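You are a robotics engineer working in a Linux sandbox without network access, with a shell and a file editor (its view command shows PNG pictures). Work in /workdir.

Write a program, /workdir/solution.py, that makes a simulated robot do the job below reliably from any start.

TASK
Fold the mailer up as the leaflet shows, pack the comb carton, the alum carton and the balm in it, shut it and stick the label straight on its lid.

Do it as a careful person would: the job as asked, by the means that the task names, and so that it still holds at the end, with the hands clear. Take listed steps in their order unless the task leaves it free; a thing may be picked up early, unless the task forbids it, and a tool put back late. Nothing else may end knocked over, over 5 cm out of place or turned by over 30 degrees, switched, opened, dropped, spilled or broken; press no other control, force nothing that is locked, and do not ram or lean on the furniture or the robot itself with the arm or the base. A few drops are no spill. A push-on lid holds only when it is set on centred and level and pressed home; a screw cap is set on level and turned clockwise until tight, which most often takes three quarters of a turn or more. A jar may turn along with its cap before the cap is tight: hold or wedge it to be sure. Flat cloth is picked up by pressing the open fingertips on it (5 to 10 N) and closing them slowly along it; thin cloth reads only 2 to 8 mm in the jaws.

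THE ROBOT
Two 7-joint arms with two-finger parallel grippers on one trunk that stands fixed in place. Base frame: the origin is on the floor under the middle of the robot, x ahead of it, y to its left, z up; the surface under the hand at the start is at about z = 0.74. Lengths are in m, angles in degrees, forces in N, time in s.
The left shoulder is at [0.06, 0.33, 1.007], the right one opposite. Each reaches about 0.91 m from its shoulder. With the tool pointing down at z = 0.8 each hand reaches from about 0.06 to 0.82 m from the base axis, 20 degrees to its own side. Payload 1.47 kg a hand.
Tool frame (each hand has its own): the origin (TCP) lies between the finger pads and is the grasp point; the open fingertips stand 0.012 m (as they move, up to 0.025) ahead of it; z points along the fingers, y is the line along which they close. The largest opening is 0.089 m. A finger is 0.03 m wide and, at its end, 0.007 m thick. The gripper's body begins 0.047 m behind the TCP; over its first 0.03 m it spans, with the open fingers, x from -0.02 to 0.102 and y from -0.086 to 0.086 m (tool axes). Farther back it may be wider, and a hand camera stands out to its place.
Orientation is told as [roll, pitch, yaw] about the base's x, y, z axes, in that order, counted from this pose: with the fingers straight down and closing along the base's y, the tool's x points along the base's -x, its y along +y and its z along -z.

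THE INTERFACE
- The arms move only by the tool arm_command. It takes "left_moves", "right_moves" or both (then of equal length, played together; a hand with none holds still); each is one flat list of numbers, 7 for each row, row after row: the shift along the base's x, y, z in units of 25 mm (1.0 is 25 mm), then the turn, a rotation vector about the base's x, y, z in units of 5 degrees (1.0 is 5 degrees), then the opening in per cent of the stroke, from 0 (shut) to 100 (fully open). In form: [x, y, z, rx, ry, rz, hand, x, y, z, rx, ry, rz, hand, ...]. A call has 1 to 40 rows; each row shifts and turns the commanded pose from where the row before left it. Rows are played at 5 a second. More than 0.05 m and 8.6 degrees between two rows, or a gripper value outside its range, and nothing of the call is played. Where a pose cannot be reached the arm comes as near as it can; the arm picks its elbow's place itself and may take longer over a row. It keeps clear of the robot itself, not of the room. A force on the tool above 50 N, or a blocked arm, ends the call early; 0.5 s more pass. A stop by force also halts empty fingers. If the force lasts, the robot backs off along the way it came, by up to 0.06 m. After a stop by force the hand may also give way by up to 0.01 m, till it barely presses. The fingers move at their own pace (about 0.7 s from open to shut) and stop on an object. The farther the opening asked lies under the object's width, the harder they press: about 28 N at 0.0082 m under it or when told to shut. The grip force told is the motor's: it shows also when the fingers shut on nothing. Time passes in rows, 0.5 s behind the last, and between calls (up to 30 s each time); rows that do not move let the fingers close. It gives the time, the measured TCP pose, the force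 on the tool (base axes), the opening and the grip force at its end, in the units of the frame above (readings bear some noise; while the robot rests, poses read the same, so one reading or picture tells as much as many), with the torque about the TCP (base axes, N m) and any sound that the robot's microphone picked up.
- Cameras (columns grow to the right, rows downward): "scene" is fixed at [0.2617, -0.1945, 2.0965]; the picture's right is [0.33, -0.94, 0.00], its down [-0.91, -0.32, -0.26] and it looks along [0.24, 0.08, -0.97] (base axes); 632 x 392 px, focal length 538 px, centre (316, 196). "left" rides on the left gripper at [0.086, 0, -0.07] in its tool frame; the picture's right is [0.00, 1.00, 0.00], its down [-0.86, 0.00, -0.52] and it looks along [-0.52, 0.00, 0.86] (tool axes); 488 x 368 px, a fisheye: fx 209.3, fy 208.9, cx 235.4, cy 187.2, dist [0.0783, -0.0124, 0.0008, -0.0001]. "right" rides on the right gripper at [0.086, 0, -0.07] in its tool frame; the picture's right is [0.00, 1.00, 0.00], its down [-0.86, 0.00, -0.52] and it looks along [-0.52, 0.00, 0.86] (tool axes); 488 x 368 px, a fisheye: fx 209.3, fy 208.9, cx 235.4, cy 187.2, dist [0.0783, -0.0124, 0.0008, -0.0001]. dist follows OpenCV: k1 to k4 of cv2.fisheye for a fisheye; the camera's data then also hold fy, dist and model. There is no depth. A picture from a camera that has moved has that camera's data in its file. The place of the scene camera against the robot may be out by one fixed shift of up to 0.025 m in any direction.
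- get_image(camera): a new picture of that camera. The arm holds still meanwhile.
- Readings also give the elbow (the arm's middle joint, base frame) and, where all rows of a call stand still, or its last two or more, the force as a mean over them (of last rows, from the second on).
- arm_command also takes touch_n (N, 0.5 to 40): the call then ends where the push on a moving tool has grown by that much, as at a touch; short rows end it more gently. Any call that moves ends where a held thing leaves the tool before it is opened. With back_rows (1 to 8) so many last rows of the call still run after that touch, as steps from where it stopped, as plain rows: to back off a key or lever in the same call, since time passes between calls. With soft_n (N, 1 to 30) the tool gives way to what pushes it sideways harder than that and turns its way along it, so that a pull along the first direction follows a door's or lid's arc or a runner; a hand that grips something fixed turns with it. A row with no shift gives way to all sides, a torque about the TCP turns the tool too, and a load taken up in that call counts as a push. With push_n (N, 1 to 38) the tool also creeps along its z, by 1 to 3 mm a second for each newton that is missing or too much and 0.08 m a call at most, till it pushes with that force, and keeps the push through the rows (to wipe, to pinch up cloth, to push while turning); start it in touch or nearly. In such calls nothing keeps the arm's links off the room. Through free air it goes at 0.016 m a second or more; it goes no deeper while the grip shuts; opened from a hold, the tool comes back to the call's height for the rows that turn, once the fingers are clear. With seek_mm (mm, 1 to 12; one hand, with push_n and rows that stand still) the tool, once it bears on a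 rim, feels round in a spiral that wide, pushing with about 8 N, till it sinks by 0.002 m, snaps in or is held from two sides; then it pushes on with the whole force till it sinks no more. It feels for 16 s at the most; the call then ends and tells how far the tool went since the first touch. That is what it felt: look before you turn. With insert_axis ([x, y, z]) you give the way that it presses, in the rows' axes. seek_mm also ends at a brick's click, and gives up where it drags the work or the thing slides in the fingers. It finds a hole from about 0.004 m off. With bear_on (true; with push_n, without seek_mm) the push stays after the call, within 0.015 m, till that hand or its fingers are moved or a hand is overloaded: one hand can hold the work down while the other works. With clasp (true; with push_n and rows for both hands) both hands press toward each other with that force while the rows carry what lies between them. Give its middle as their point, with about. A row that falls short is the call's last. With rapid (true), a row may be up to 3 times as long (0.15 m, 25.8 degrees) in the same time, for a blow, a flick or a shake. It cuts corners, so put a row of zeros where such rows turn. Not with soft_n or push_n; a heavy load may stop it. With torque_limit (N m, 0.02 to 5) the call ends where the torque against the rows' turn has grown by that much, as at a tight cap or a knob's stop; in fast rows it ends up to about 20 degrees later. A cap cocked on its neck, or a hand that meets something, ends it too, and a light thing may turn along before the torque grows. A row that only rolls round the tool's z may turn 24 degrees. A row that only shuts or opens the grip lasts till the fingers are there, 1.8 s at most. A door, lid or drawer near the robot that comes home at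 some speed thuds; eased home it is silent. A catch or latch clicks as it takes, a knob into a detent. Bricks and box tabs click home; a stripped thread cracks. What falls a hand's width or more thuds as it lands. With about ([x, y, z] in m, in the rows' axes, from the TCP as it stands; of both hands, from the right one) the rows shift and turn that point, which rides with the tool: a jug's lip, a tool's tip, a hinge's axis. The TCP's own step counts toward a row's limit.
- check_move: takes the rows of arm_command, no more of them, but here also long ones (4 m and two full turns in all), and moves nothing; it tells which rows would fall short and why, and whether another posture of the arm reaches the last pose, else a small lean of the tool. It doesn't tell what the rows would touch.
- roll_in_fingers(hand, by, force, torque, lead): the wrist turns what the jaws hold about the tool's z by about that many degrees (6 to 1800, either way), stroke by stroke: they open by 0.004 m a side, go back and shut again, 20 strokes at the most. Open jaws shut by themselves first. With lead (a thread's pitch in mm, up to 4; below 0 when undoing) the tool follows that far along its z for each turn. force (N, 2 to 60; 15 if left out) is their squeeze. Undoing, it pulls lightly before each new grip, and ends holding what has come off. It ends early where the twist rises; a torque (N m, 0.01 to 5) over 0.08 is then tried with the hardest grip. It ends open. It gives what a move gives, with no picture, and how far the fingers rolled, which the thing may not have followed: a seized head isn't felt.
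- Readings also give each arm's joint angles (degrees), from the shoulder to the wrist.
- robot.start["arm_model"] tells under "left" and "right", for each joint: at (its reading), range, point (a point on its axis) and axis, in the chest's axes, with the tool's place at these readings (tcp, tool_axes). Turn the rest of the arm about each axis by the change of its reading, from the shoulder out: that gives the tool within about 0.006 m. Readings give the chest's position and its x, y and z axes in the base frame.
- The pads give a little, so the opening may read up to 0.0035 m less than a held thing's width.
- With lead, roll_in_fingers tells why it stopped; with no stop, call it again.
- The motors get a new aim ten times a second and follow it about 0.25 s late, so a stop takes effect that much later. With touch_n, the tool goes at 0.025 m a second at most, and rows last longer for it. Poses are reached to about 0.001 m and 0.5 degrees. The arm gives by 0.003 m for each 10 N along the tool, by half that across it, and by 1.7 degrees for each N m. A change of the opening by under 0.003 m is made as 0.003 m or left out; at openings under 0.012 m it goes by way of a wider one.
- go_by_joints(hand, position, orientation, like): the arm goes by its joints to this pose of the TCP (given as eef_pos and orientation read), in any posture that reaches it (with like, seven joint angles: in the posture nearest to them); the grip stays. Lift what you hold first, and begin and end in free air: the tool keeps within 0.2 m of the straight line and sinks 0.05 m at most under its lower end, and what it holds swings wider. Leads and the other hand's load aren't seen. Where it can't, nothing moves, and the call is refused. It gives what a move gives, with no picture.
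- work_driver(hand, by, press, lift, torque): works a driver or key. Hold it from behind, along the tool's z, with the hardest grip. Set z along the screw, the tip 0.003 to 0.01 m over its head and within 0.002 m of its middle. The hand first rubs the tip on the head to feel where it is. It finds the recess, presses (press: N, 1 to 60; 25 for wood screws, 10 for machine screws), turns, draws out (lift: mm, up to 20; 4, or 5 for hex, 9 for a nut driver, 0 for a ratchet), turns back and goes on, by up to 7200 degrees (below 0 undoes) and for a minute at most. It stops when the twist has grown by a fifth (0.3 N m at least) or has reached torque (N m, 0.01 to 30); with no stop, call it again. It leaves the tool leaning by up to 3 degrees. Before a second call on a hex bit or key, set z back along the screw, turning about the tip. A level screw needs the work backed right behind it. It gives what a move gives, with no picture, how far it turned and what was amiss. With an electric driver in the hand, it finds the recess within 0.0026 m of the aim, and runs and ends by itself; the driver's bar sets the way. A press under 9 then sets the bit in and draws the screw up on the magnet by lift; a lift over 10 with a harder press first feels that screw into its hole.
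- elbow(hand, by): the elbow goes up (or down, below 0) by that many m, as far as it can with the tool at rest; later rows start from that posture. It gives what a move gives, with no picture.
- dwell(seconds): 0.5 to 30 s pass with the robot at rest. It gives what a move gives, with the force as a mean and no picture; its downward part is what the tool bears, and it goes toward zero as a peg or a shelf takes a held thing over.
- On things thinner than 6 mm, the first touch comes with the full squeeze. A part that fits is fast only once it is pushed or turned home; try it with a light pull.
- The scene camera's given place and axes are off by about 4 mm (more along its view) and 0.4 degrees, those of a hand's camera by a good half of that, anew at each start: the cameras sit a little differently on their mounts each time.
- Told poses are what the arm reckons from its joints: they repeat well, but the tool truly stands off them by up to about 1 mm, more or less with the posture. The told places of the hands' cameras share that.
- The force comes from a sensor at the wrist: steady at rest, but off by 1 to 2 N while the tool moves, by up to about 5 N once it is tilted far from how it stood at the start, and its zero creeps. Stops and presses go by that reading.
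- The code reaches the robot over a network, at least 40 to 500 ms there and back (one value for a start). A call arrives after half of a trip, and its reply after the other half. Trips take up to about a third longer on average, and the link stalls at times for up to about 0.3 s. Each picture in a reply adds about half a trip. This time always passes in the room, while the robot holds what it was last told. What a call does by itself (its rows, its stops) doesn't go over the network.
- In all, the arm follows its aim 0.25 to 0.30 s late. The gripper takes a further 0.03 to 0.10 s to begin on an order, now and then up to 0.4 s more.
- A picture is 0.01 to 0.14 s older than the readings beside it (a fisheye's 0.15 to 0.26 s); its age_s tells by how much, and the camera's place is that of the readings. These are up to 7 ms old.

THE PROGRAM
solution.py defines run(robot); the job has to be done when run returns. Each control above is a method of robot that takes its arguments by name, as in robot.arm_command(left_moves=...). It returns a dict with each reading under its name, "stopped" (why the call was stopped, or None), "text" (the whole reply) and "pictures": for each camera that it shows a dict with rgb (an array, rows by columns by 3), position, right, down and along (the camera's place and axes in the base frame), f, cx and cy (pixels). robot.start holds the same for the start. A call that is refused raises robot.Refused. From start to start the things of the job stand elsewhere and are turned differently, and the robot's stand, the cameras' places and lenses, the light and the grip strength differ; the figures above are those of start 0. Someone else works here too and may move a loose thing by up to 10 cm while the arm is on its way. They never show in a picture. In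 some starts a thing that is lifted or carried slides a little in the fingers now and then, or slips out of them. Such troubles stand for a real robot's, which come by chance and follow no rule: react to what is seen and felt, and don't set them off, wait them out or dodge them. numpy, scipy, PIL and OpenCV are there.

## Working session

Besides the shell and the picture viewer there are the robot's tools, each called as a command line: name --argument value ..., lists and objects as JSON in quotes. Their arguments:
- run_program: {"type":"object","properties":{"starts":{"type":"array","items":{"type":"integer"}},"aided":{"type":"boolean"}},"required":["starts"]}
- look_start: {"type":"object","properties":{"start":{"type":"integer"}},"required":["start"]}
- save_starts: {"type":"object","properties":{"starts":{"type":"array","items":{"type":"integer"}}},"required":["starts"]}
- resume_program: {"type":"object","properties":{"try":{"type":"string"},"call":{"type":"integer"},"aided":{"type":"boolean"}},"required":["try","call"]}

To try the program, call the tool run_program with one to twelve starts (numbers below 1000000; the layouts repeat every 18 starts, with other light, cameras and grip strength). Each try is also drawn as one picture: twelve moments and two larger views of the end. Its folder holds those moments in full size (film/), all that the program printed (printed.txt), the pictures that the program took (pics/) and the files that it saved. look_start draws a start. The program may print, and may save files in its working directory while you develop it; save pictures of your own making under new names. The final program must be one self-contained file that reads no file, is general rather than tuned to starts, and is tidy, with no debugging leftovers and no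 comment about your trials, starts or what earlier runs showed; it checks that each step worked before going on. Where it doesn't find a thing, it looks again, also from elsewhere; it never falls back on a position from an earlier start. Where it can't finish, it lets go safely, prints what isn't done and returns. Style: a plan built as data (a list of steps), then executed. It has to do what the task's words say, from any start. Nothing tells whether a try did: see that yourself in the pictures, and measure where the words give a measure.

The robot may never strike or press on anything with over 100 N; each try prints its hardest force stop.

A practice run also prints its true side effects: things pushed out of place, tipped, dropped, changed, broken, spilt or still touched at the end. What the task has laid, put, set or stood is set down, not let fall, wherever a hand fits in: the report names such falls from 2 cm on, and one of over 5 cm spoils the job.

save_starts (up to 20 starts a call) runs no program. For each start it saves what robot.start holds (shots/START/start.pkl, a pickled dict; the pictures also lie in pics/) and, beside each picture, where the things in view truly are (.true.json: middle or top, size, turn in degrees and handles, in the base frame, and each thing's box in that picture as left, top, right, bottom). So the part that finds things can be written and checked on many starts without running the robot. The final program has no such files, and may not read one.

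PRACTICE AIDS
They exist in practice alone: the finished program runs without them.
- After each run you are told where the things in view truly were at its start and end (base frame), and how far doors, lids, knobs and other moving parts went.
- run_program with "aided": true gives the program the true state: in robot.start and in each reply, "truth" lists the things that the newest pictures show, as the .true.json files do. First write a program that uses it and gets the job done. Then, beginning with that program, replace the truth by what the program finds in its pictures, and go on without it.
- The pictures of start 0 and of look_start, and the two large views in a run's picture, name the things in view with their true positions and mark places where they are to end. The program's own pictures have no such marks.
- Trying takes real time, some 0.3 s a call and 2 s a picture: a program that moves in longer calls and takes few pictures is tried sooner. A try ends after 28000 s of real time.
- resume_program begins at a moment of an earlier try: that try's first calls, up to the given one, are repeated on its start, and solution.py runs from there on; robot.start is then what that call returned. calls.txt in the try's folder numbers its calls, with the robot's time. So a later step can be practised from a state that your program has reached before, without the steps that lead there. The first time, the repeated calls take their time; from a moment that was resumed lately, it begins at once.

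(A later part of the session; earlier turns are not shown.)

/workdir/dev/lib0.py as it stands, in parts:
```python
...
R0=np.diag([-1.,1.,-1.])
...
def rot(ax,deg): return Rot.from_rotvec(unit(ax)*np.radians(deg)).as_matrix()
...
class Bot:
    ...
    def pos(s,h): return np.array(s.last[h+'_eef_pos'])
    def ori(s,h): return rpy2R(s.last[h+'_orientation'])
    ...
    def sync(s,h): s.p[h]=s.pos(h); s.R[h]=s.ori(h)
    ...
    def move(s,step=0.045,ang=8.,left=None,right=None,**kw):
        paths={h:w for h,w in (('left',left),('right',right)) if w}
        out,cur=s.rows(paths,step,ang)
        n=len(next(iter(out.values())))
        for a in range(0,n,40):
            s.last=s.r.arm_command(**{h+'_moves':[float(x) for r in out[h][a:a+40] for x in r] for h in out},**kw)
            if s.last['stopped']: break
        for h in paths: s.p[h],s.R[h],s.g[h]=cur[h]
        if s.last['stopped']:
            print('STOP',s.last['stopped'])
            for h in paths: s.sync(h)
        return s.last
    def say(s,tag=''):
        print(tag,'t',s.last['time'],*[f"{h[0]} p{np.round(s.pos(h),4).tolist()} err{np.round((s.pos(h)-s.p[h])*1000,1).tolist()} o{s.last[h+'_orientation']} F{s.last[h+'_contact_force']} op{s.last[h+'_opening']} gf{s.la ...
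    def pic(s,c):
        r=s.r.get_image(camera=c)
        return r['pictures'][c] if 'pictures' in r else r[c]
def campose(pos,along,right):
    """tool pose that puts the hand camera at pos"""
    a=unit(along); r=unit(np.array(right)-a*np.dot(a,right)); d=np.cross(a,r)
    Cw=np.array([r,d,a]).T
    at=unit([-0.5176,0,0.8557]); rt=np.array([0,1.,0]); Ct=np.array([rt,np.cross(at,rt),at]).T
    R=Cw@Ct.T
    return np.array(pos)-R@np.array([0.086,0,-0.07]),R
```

View /tmp/u009.png

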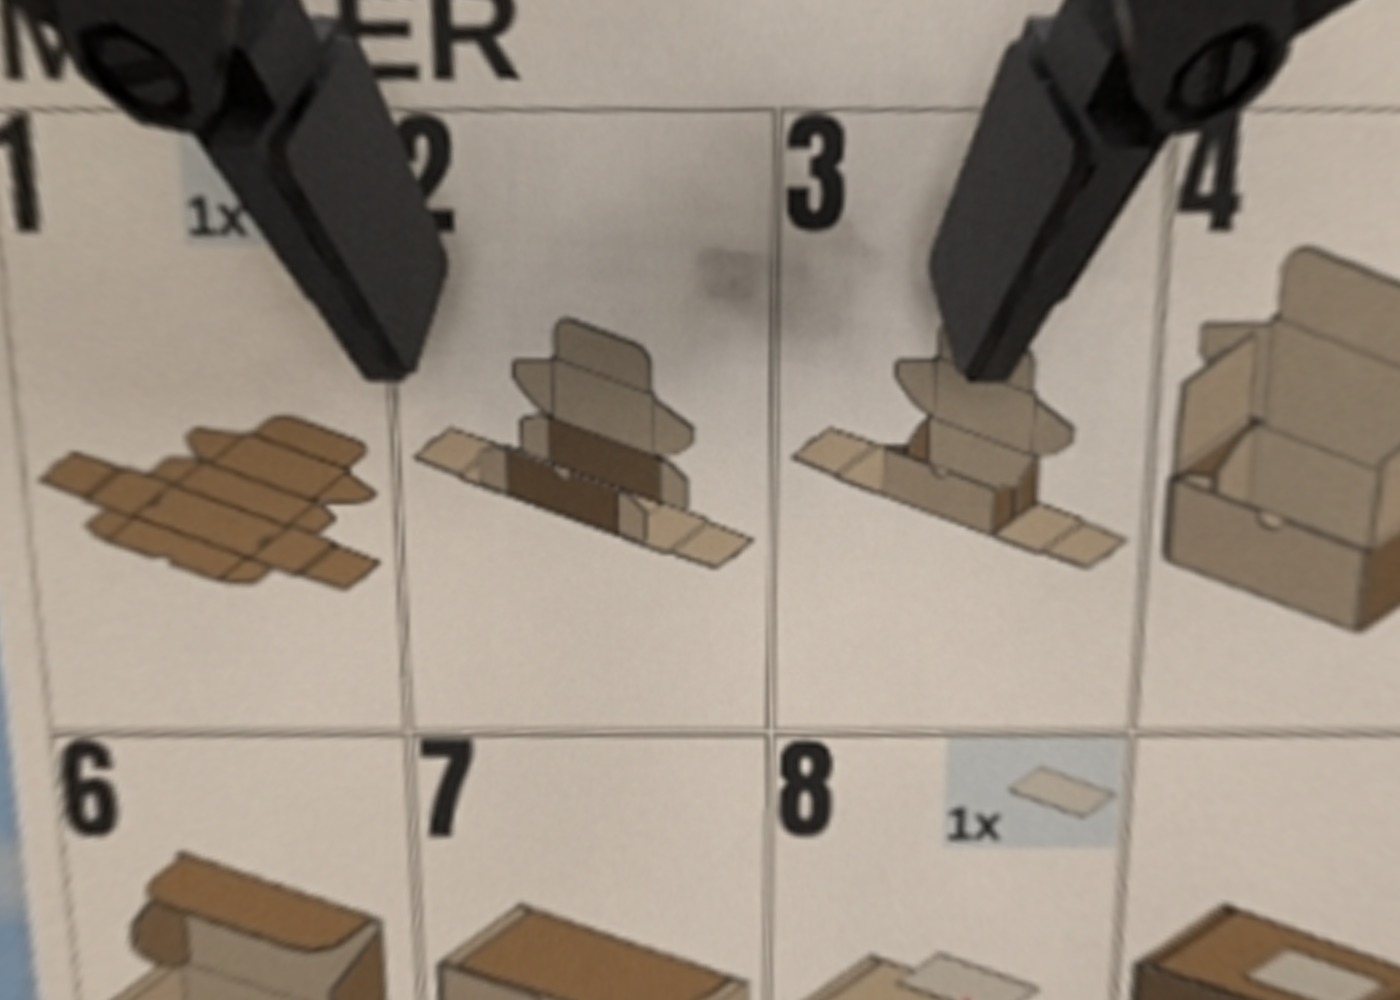

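View /tmp/u004.png

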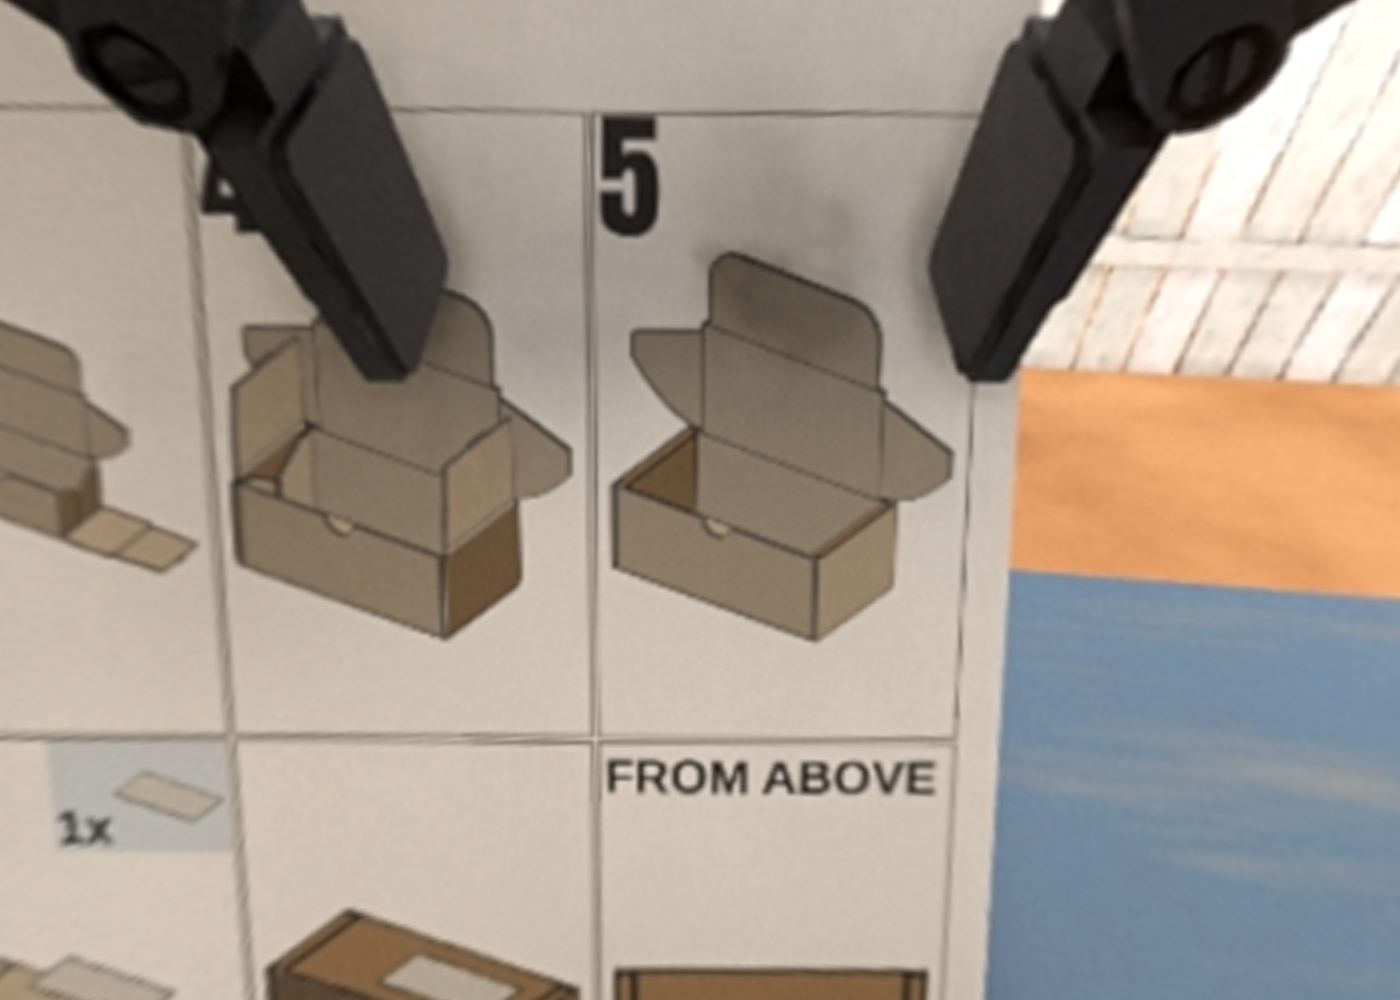

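View /tmp/u011.png

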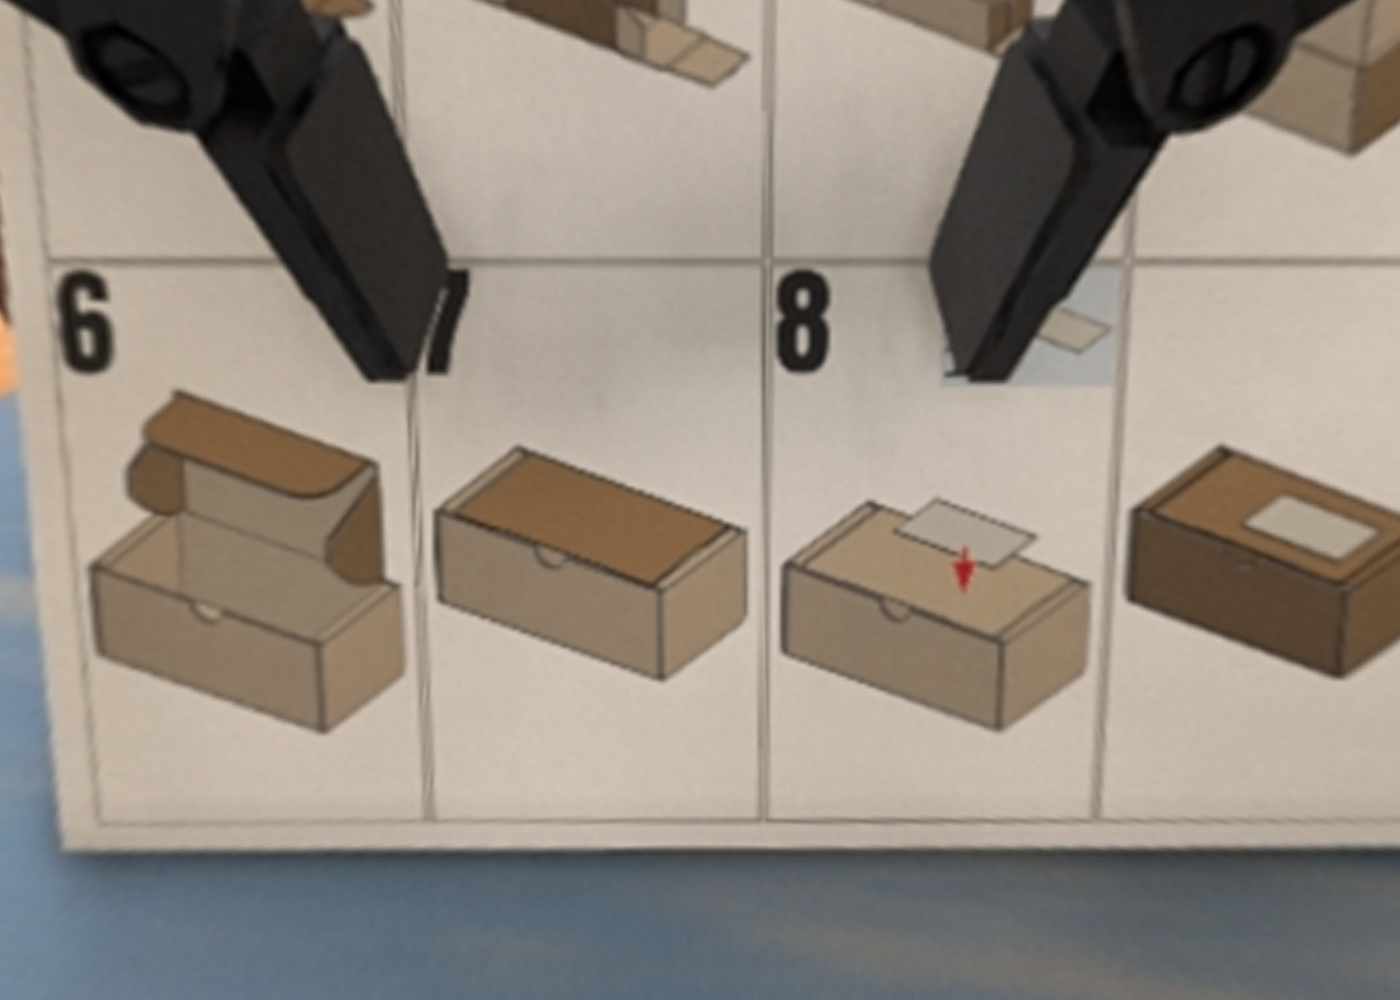

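View /tmp/u013.png

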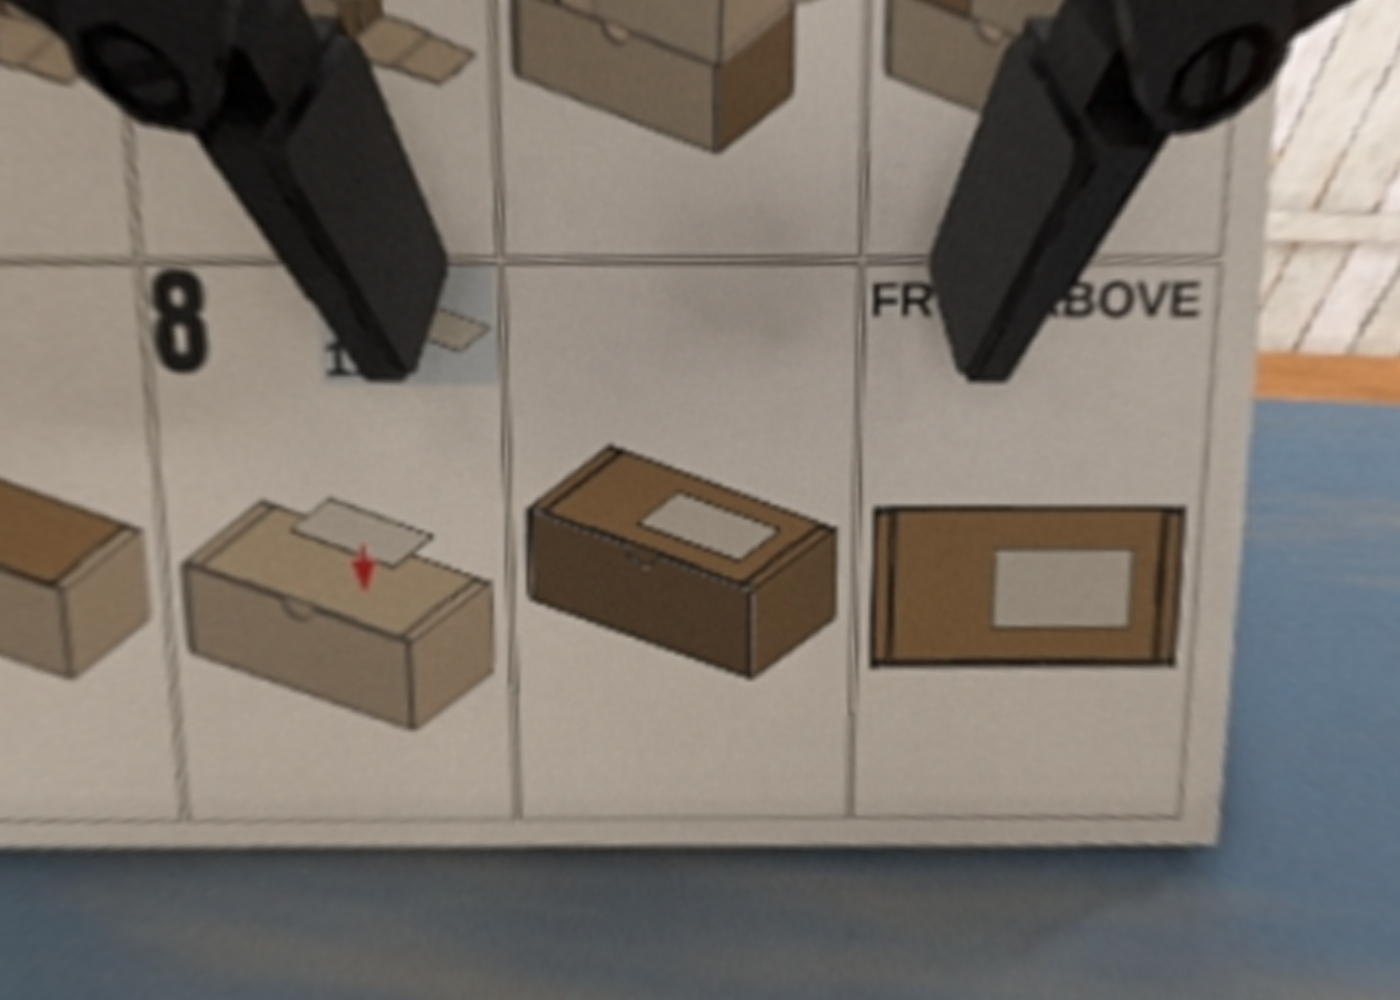

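View /tmp/u024.png

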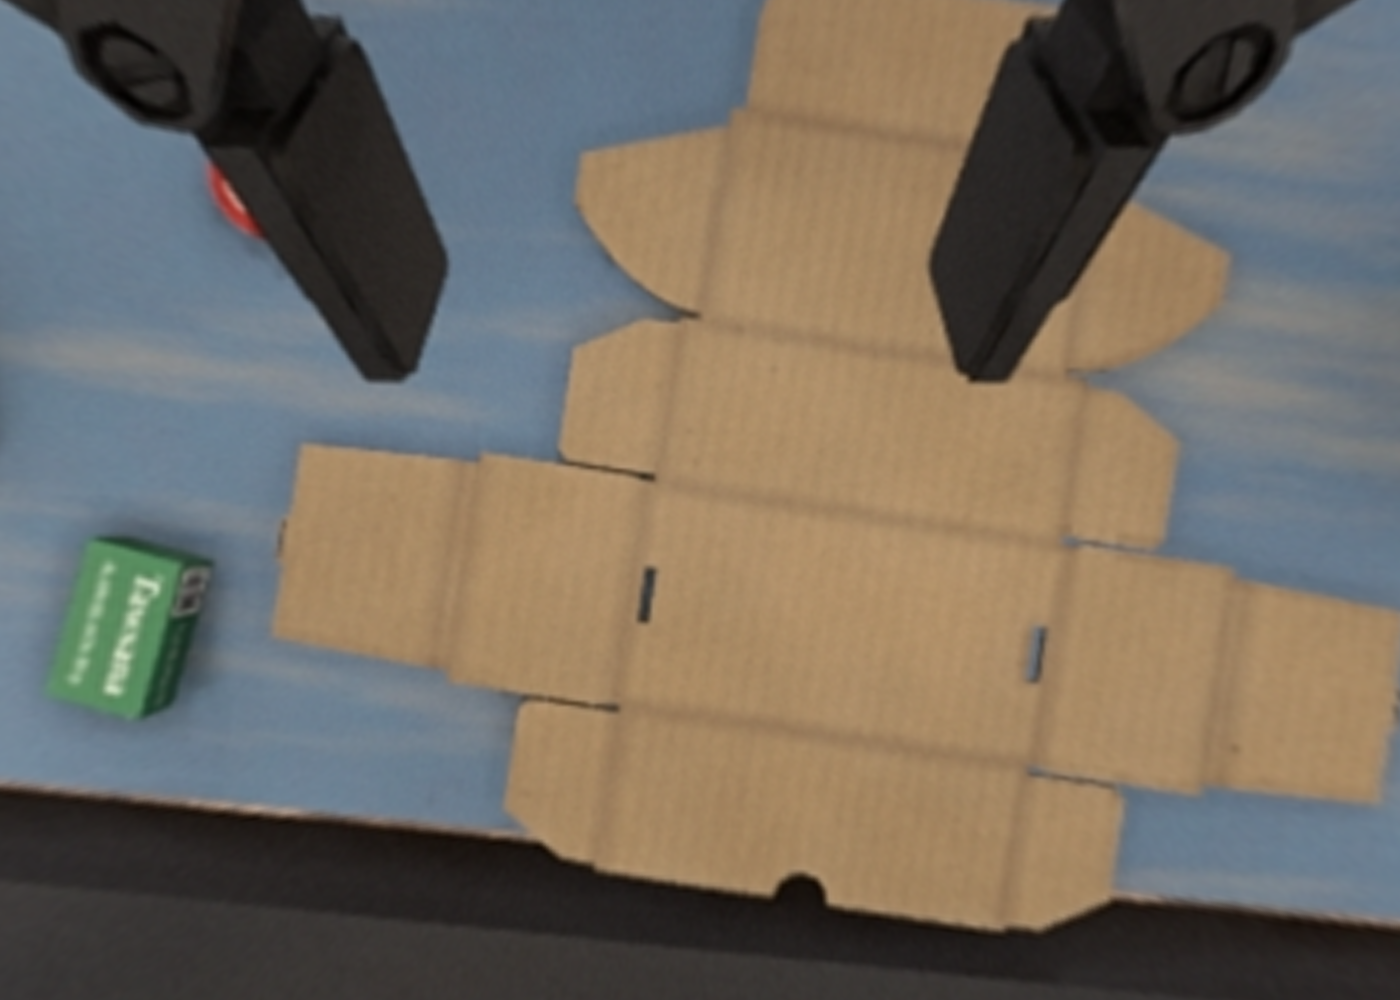

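View /workdir/runs/003_start1/film.png

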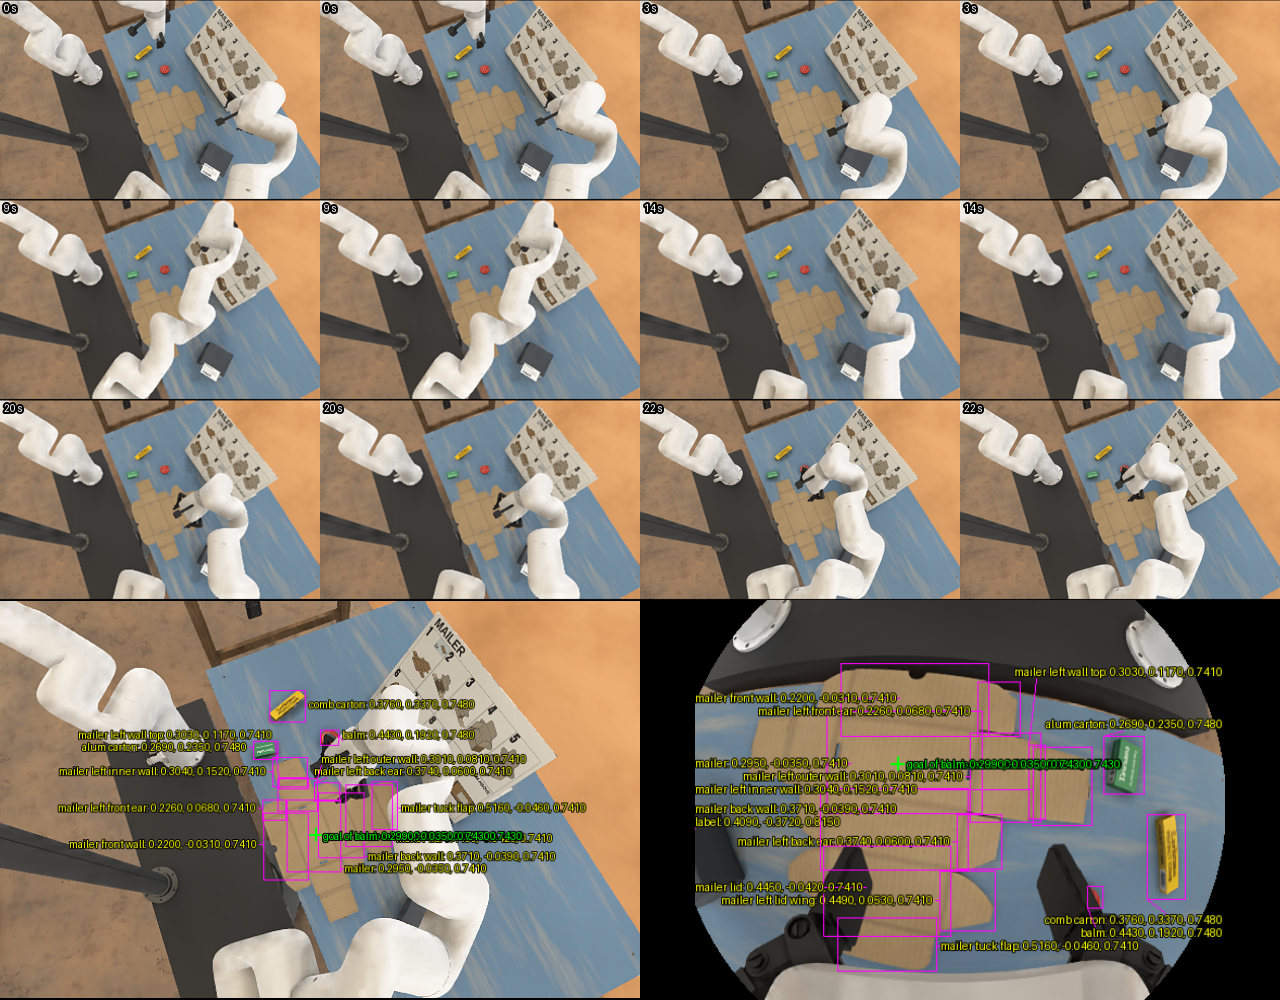

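```bash
cd /workdir/dev; cat > cam.py <<'E'
import cv2, numpy as np, json
def load(path):
    c=json.load(open(path.replace('.png','.json')))
    for k in ('position','right','down','along','dist'):
        if k in c: c[k]=np.array(c[k])
    c['rgb']=cv2.imread(path)[:,:,::-1].copy(); return c
def project(c,P):
    d=np.asarray(P,float)-c['position']; x,y,z=d@c['right'],d@c['down'],d@c['along']
    if 'dist' in c:
        r=np.hypot(x,y); t=np.arctan2(r,z); k=c['dist']; t2=t*t
        s=t*(1+t2*(k[0]+t2*(k[1]+t2*(k[2]+t2*k[3]))))/np.maximum(r,1e-9)
        return np.stack([c['cx']+c['f']*x*s,c['cy']+c['fy']*y*s],-1)
    return np.stack([c['cx']+c['f']*x/z,c['cy']+c['f']*y/z],-1)
def rays(c,px):
    px=np.asarray(px,float); x=(px[...,0]-c['cx'])/c['f']; y=(px[...,1]-c['cy'])/c.get('fy',c['f'])
    z=np.ones_like(x)
    if 'dist' in c:
        rd=np.hypot(x,y); t=rd.copy(); k=c['dist']
        for _ in range(12):
            t2=t*t; t=rd/(1+t2*(k[0]+t2*(k[1]+t2*(k[2]+t2*k[3]))))
        s=np.sin(t)/np.maximum(rd,1e-9); x,y,z=x*s,y*s,np.cos(t)
    return x[...,None]*c['right']+y[...,None]*c['down']+z[...,None]*c['along']
def plane(c,o,u,v,ur,vr,res=0.0005):
    U,V=np.meshgrid(np.arange(ur[0],ur[1],res),np.arange(vr[1],vr[0],-res))
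    P=np.array(o)+U[...,None]*np.array(u)+V[...,None]*np.array(v)
    m=project(c,P).astype(np.float32)
    return cv2.remap(c['rgb'],m[...,0],m[...,1],cv2.INTER_CUBIC)
def grid(im,ur,vr,res,step=0.02):
    im=im.copy(); ov=im.copy()
    for a in np.arange(np.ceil(ur[0]/step)*step,ur[1],step):
        x=int(round((a-ur[0])/res)); cv2.line(ov,(x,0),(x,im.shape[0]),(255,255,255),1); cv2.putText(im,str(int(round(a*1000))),(x+1,12),0,0.4,(255,255,0),1)
    for a in np.arange(np.ceil(vr[0]/step)*step,vr[1],step):
        y=int(round((vr[1]-a)/res)); cv2.line(ov,(0,y),(im.shape[1],y),(255,255,255),1); cv2.putText(im,str(int(round(a*1000))),(0,y-1),0,0.4,(255,255,0),1)
    return cv2.addWeighted(im,0.75,ov,0.25,0)
def save(p,rgb): cv2.imwrite(p,np.ascontiguousarray(rgb[:,:,::-1]))
E
python3 -c "
from cam import *
a=np.radians(-92.8); u=np.array([np.cos(a),np.sin(a),0]); v=np.cross([0,0,1],u)
c=load('../runs/003_start1/pics/024_right.png')
ur=(-0.235,0.1);vr=(-0.12,0.27)
save('/tmp/a.png',grid(plane(c,[0.295,-0.035,0.743],u,v,ur,vr,0.0003),ur,vr,0.0003,0.01))
c=load('../runs/003_start1/pics/022_right.png')
ur=(-0.1,0.235)
save('/tmp/b.png',grid(plane(c,[0.295,-0.035,0.743],u,v,ur,vr,0.0003),ur,vr,0.0003,0.01))
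"
```

```text
(no output)
```

View /tmp/a.png

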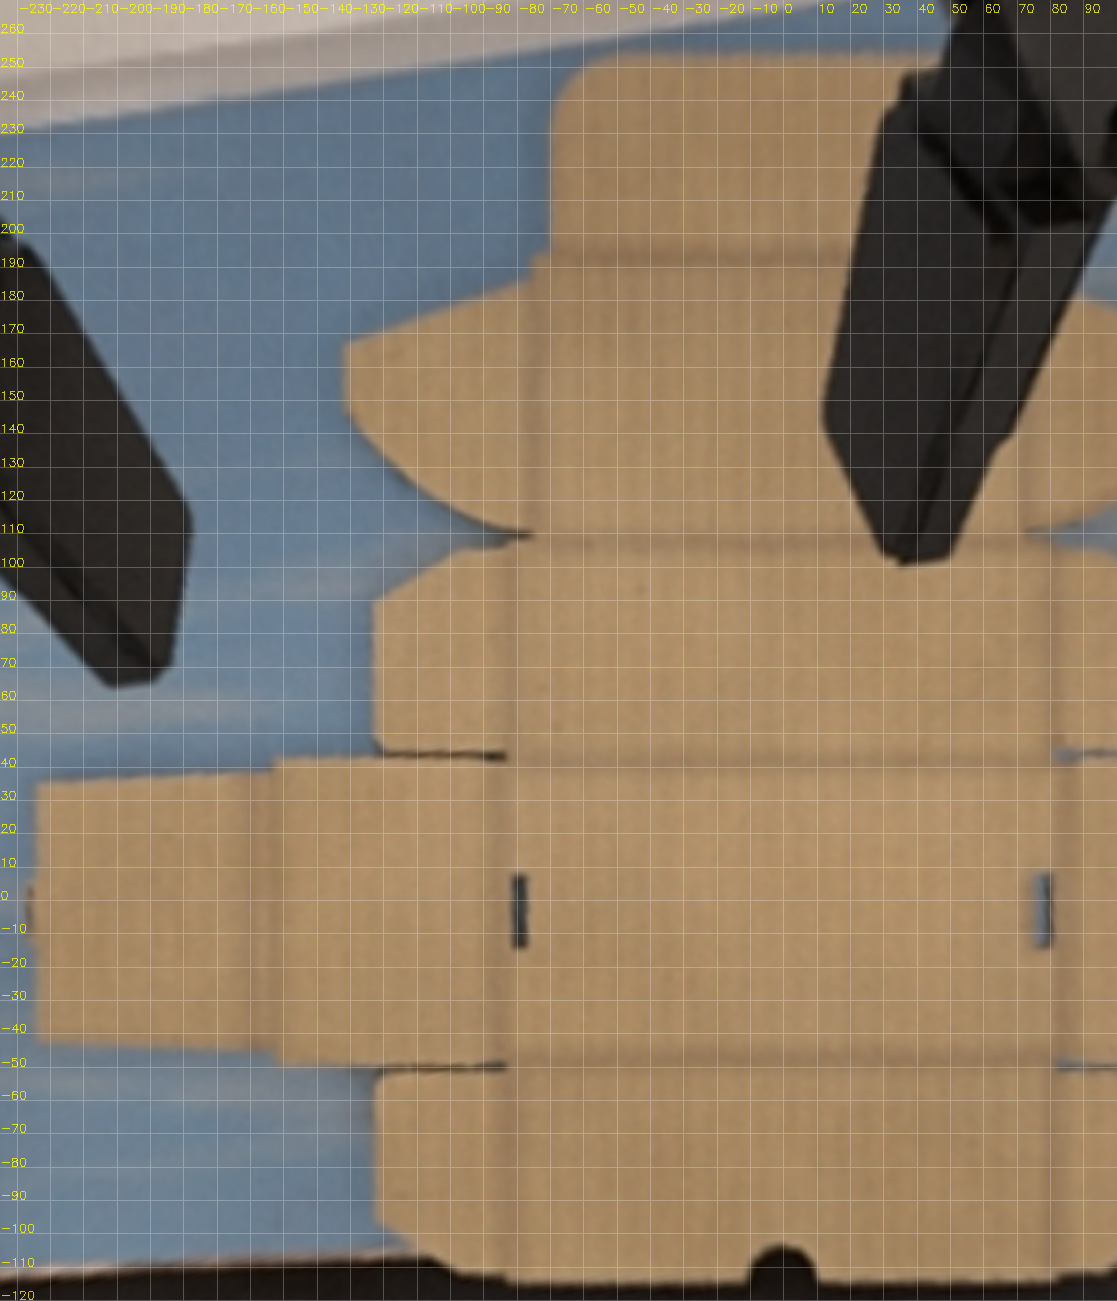

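View /tmp/b.png

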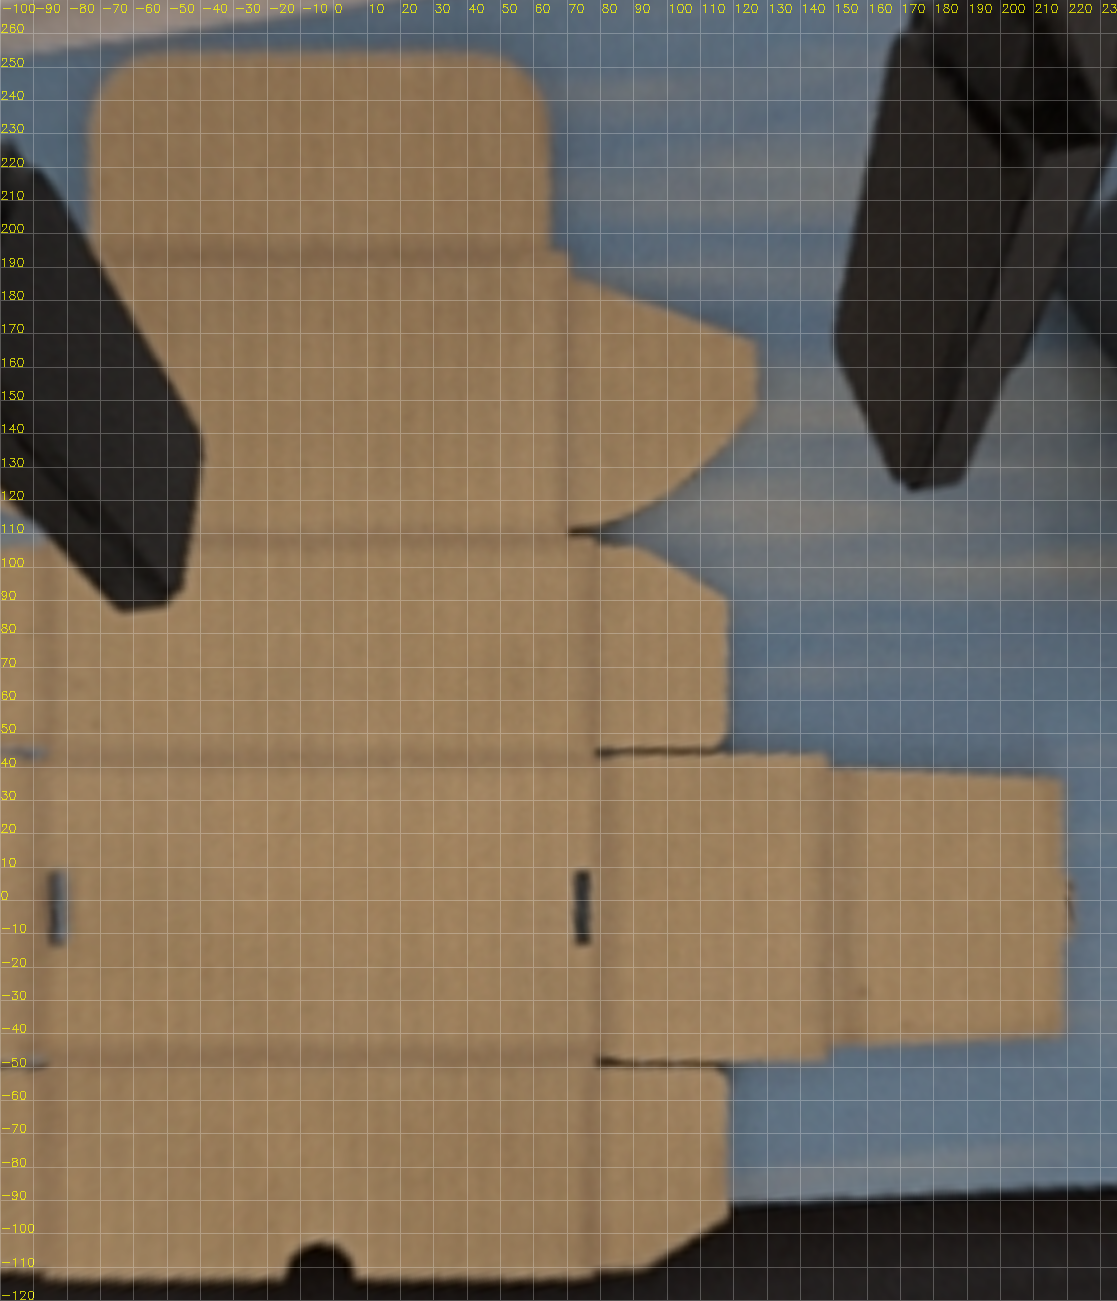

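```bash
cd /workdir/dev; python3 - <<'E'
s=open('lib0.py').read()
s=s.replace("""            for h in paths: s.sync(h)
        return s.last""","""            for h in paths: s.sync(h)
        for h in paths:
            if np.linalg.norm(s.pos(h)-s.p[h])>0.008 or Rot.from_matrix(s.ori(h)@s.R[h].T).magnitude()>0.05:
                print('SHORT',h,np.round((s.pos(h)-s.p[h])*1000,1),np.round(np.degrees(Rot.from_matrix(s.ori(h)@s.R[h].T).magnitude()),1),[l for l in s.last['text'].split('\\n') if ':' not in l[:28]]); s.sync(h)
        return s.last""")
open('lib0.py','w').write(s)
E
cat > e2.py <<'E'
def run(robot):
    b=Bot(robot)
    P=np.array([0.45,0.12,0.95])
    b.move(left=[(P,R0,None)],right=[([0.45,-0.25,1.0],None,None)])
    p,R=campose([0.45,-0.10,0.99],[0,1,0],[-1,0,0])
    b.move(right=[(p,R,None)]); b.say(); b.pic('right')
    b.move(left=[(None,None,0)]); b.pic('right')
    b.move(left=[(None,rot([0,0,1],90)@R0,None)]); b.say(); b.pic('right')
    b.move(left=[(None,None,50)]); b.say(); b.pic('right')
    b.move(left=[(None,None,100)]); b.say();b.pic('right')
    p,R=campose([0.45,-0.03,0.94],[0,1,0],[-1,0,0])
    b.move(left=[(None,None,0)]); 
    b.move(right=[(p,R,None)]); b.say(); b.pic('right')
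    b.move(left=[(None,R0,None)]); b.say(); b.pic('right')
    b.move(right=[([0.45,-0.25,1.0],R0,None)])
    L=np.array([0.534,-0.373,0.815]); u=np.array([np.cos(np.radians(-97)),np.sin(np.radians(-97)),0]); v=np.cross([0,0,1],u)
    p,R=campose(L+[0,0,0.17],[0,0,-1],-u)
    b.move(right=[(p,R,None)]); b.say(); b.pic('right')
    b.move(left=[([0.4,0.4,1.05],None,None)])
    p,R=campose(L-u*0.2+[0,0,0.02]-v*0.02,u-[0,0,0.1],v)
    b.move(right=[(p+[0,0,0.15],R0,None)]); 
    p,R=campose(L-v*0.17+[0,0,0.0],v,-u)
    b.move(right=[(p+[0,0,0.15],R,None),(p,R,None)]); b.say(); b.pic('right')
    p,R=campose(L-v*0.14+u*0.1+[0,0,0.03],v*0.14-u*0.1-[0,0,0.03],-u*0.14-v*0.1)
    b.move(right=[(p,R,None)]); b.say(); b.pic('right')
E
cat lib0.py e2.py > ../solution.py
```

```text
(no output)
```

run_program --starts '[17]' --aided true

```text
start 17: the program ran to its end; ended at 34 s after 25 calls; force stops 0; side effects: none; picture: runs/004_start17/film.png
truly, at the start (base frame, m): mailer middle [0.523, 0.006, 0.741], turned -84.0 degrees; comb carton middle [0.725, 0.213, 0.748], turned 43.0 degrees; mailer inside top [0.527, 0.006, 0.743], turned -84.0 degrees; alum carton middle [0.626, 0.296, 0.748], turned 26.0 degrees; balm middle [0.421, 0.208, 0.748], turned -79.0 degrees; label middle [0.534, -0.373, 0.815], turned -97.0 degrees; mailer left inner wall middle [0.505, 0.192, 0.741], turned to -0.0 degrees (shut 90.0, open 0.0); mailer left wall top middle [0.508, 0.157, 0.741], turned to -0.0 degrees (shut 90.0, open 0.0); mailer left outer wall middle [0.512, 0.121, 0.741], turned to -0.0 degrees (shut 90.0, open 0.0); mailer left front ear middle [0.44, 0.097, 0.741], turned to -0.0 degrees (shut 90.0, open 0.0); mailer left back ear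 middle [0.587, 0.112, 0.741], turned to 0.0 degrees (shut 90.0, open 0.0); mailer right front ear middle [0.459, -0.1, 0.741], turned to -0.0 degrees (shut 90.0, open 0.0); mailer front wall middle [0.448, -0.002, 0.741], turned to 0.0 degrees (shut 90.0, open 0.0); mailer left lid wing middle [0.662, 0.116, 0.741], turned to 0.0 degrees (shut 90.0, open 0.0); mailer right outer wall middle [0.535, -0.109, 0.741], turned to -0.0 degrees (shut 90.0, open 0.0); mailer right wall top middle [0.539, -0.145, 0.741], turned to -0.0 degrees (shut 90.0, open 0.0)
truly, at the end (base frame, m): mailer middle [0.523, 0.006, 0.741], turned -84.0 degrees; comb carton middle [0.725, 0.213, 0.748], turned 43.0 degrees; mailer inside top [0.527, 0.006, 0.743], turned -84.0 degrees; alum carton middle [0.626, 0.296, 0.748], turned 26.0 degrees; balm middle [0.421, 0.208, 0.748], turned -79.0 degrees; label middle [0.534, -0.373, 0.815], turned -97.0 degrees; label feeder middle [0.594, -0.38, 0.777], turned -97.0 degrees; mailer right inner wall middle [0.542, -0.18, 0.741], turned to -0.0 degrees (shut 90.0, open 0.0); mailer right wall top middle [0.539, -0.145, 0.741], turned to -0.0 degrees (shut 90.0, open 0.0); mailer right outer wall middle [0.535, -0.109, 0.741], turned to -0.0 degrees (shut 90.0, open 0.0); mailer right front ear middle [0.459, -0.1, 0.741], turned to -0.0 degrees (shut 90.0, open 0.0); mailer right back ear middle [0.607, -0.085, 0.741], turned to 0.0 degrees (shut 90.0, open 0.0); mailer left inner wall middle [0.505, 0.192, 0.741], turned to -0.0 degrees (shut 90.0, open 0.0); mailer right lid wing middle [0.681, -0.074, 0.741], turned to 0.0 degrees (shut 90.0, open 0.0); mailer left wall top middle [0.508, 0.157, 0.741], turned to -0.0 degrees (shut 90.0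, open 0.0); mailer front wall middle [0.448, -0.002, 0.741], turned to 0.0 degrees (shut 90.0, open 0.0)
truly, parts that move: mailer left inner wall turns from 90 (shut) to 0 (open) degrees: -0 at the start, -0 to -0 on the way, -0 at the end; mailer left wall top turns from 90 (shut) to 0 (open) degrees: -0 at the start, -0 to -0 on the way, -0 at the end; mailer left outer wall turns from 90 (shut) to 0 (open) degrees: -0 at the start, -0 to -0 on the way, -0 at the end; mailer left front ear turns from 90 (shut) to 0 (open) degrees: -0 at the start, -0 to -0 on the way, -0 at the end; mailer left back ear turns from 90 (shut) to 0 (open) degrees: 0 at the start, 0 to 0 on the way, 0 at the end; mailer right front ear turns from 90 (shut) to 0 (open) degrees: -0 at the start, -0 to -0 on the way, -0 at the end; mailer front wall turns from 90 (shut) to 0 (open) degrees: 0 at the start, 0 to 0 on the way, 0 at the end; mailer left lid wing turns from 90 (shut) to 0 (open) degrees: 0 at the start, 0 to 0 on the way, 0 at the end
SHORT right [ -0.3 -41.7  -5.7] 17.6 ['right hand out of reach, approached as far as the arm can: row 11 (row 11: joint 2, 7 at its end (1 is at the shoulder); short by 0.004 m and 2.0 degrees)', "right joints allow a turn about the tool's z of: [360.0, 0.0]"]
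 t 4.5 l p[0.4504, 0.1203, 0.9499] err[0.4, 0.3, -0.1] o[0.0, 0.0, 0.1] F[0.1, 0.0, -0.1] op0.0887 gf0.1
 r p[0.4497, -0.0373, 1.0217] err[0.0, 0.0, 0.0] o[10.5, -49.8, 67.6] F[1.0, -2.1, 0.6] op0.0887 gf0.0
 t 9.4 l p[0.4503, 0.1198, 0.9498] err[0.3, -0.2, -0.2] o[0.2, -0.1, 90.0] F[0.2, 0.2, 0.1] op0.0 gf17.7
 r p[0.4503, -0.0382, 1.0225] err[0.6, -0.9, 0.8] o[10.6, -49.8, 67.6] F[1.3, -2.6, 0.7] op0.0887 gf0.0
 t 10.9 l p[0.4504, 0.1202, 0.9498] err[0.4, 0.2, -0.2] o[0.2, -0.1, 90.0] F[0.0, 0.0, 0.0] op0.045 gf0.0
 r p[0.4502, -0.0382, 1.0225] err[0.5, -0.9, 0.8] o[10.6, -49.8, 67.6] F[1.3, -2.8, 0.7] op0.0887 gf0.1
 t 12.3 l p[0.4504, 0.1201, 0.9498] err[0.4, 0.1, -0.2] o[0.2, -0.1, 90.0] F[-0.1, 0.0, 0.0] op0.0887 gf0.1
 r p[0.4502, -0.0382, 1.0225] err[0.5, -0.9, 0.8] o[10.6, -49.8, 67.6] F[1.4, -2.7, 0.7] op0.0887 gf0.1
SHORT right [  -1.2 -102.7   41.9] 16.9 ['right hand out of reach, approached as far as the arm can: row 1 (row 1: joint 2, 7 at its end (1 is at the shoulder); short by 0.029 m and 5.0 degrees)', "right joints allow a turn about the tool's z of: [350.0, 0.0]"]
 t 14.9 l p[0.4504, 0.1201, 0.9497] err[0.4, 0.1, -0.3] o[0.2, -0.1, 90.0] F[-0.1, 0.0, 0.0] op0.0 gf18.2
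 r p[0.4488, -0.0283, 1.0193] err[0.0, 0.0, 0.0] o[10.5, -50.3, 68.1] F[1.2, -2.7, 0.8] op0.0887 gf0.2
 t 18.1 l p[0.4499, 0.1196, 0.9499] err[-0.1, -0.4, -0.1] o[0.1, 0.0, 0.0] F[0.1, 0.0, -0.1] op0.0 gf17.9
 r p[0.4488, -0.0283, 1.0193] err[0.0, 0.0, 0.0] o[10.5, -50.3, 68.2] F[1.1, -2.4, 0.7] op0.0887 gf0.2
 t 22.8 l p[0.45, 0.12, 0.9497] err[0.0, 0.0, -0.3] o[0.1, 0.0, -0.1] F[0.3, 0.0, -0.3] op0.0 gf18.3
 r p[0.5704, -0.3774, 0.8803] err[-0.7, 0.2, -0.3] o[0.4, 31.4, -6.5] F[0.6, 1.0, 0.1] op0.0887 gf0.0
 t 31.1 l p[0.4004, 0.4003, 1.05] err[0.4, 0.3, 0.0] o[0.1, 0.0, -0.1] F[0.2, -0.2, 0.0] op0.0 gf17.8
 r p[0.4689, -0.3652, 0.8523] err[0.0, -0.2, -0.1] o[-0.5, -58.8, -6.3] F[-1.3, -1.7, 0.0] op0.0887 gf0.0
 t 33.3 l p[0.4004, 0.4001, 1.05] err[0.4, 0.1, 0.0] o[0.1, 0.0, -0.1] F[0.1, -0.1, -0.1] op0.0 gf18.0
 r p[0.479, -0.4034, 0.8644] err[0.1, -0.4, 0.5] o[-0.6, -49.0, 29.1] F[-0.6, -2.3, 0.5] op0.0887 gf0.0
```

```bash
cd /workdir/runs/004_start17; ls pics; python3 -c "
import cv2,glob,numpy as np
fs=sorted(glob.glob('pics/*right.png'))[1:]
ims=[cv2.imread(f) for f in fs]
while len(ims)%4: ims.append(ims[0]*0)
cv2.imwrite('/tmp/a.png',np.vstack([np.hstack(ims[i:i+4]) for i in range(0,len(ims),4)]))
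"
```

```text
000_left.json
000_left.png
000_right.json
000_right.png
000_scene.json
000_scene.png
003_right.json
003_right.png
006_right.json
006_right.png
008_right.json
008_right.png
010_right.json
010_right.png
013_right.json
013_right.png
016_right.json
016_right.png
019_right.json
019_right.png
022_right.json
022_right.png
028_right.json
028_right.png
030_right.json
030_right.png
```

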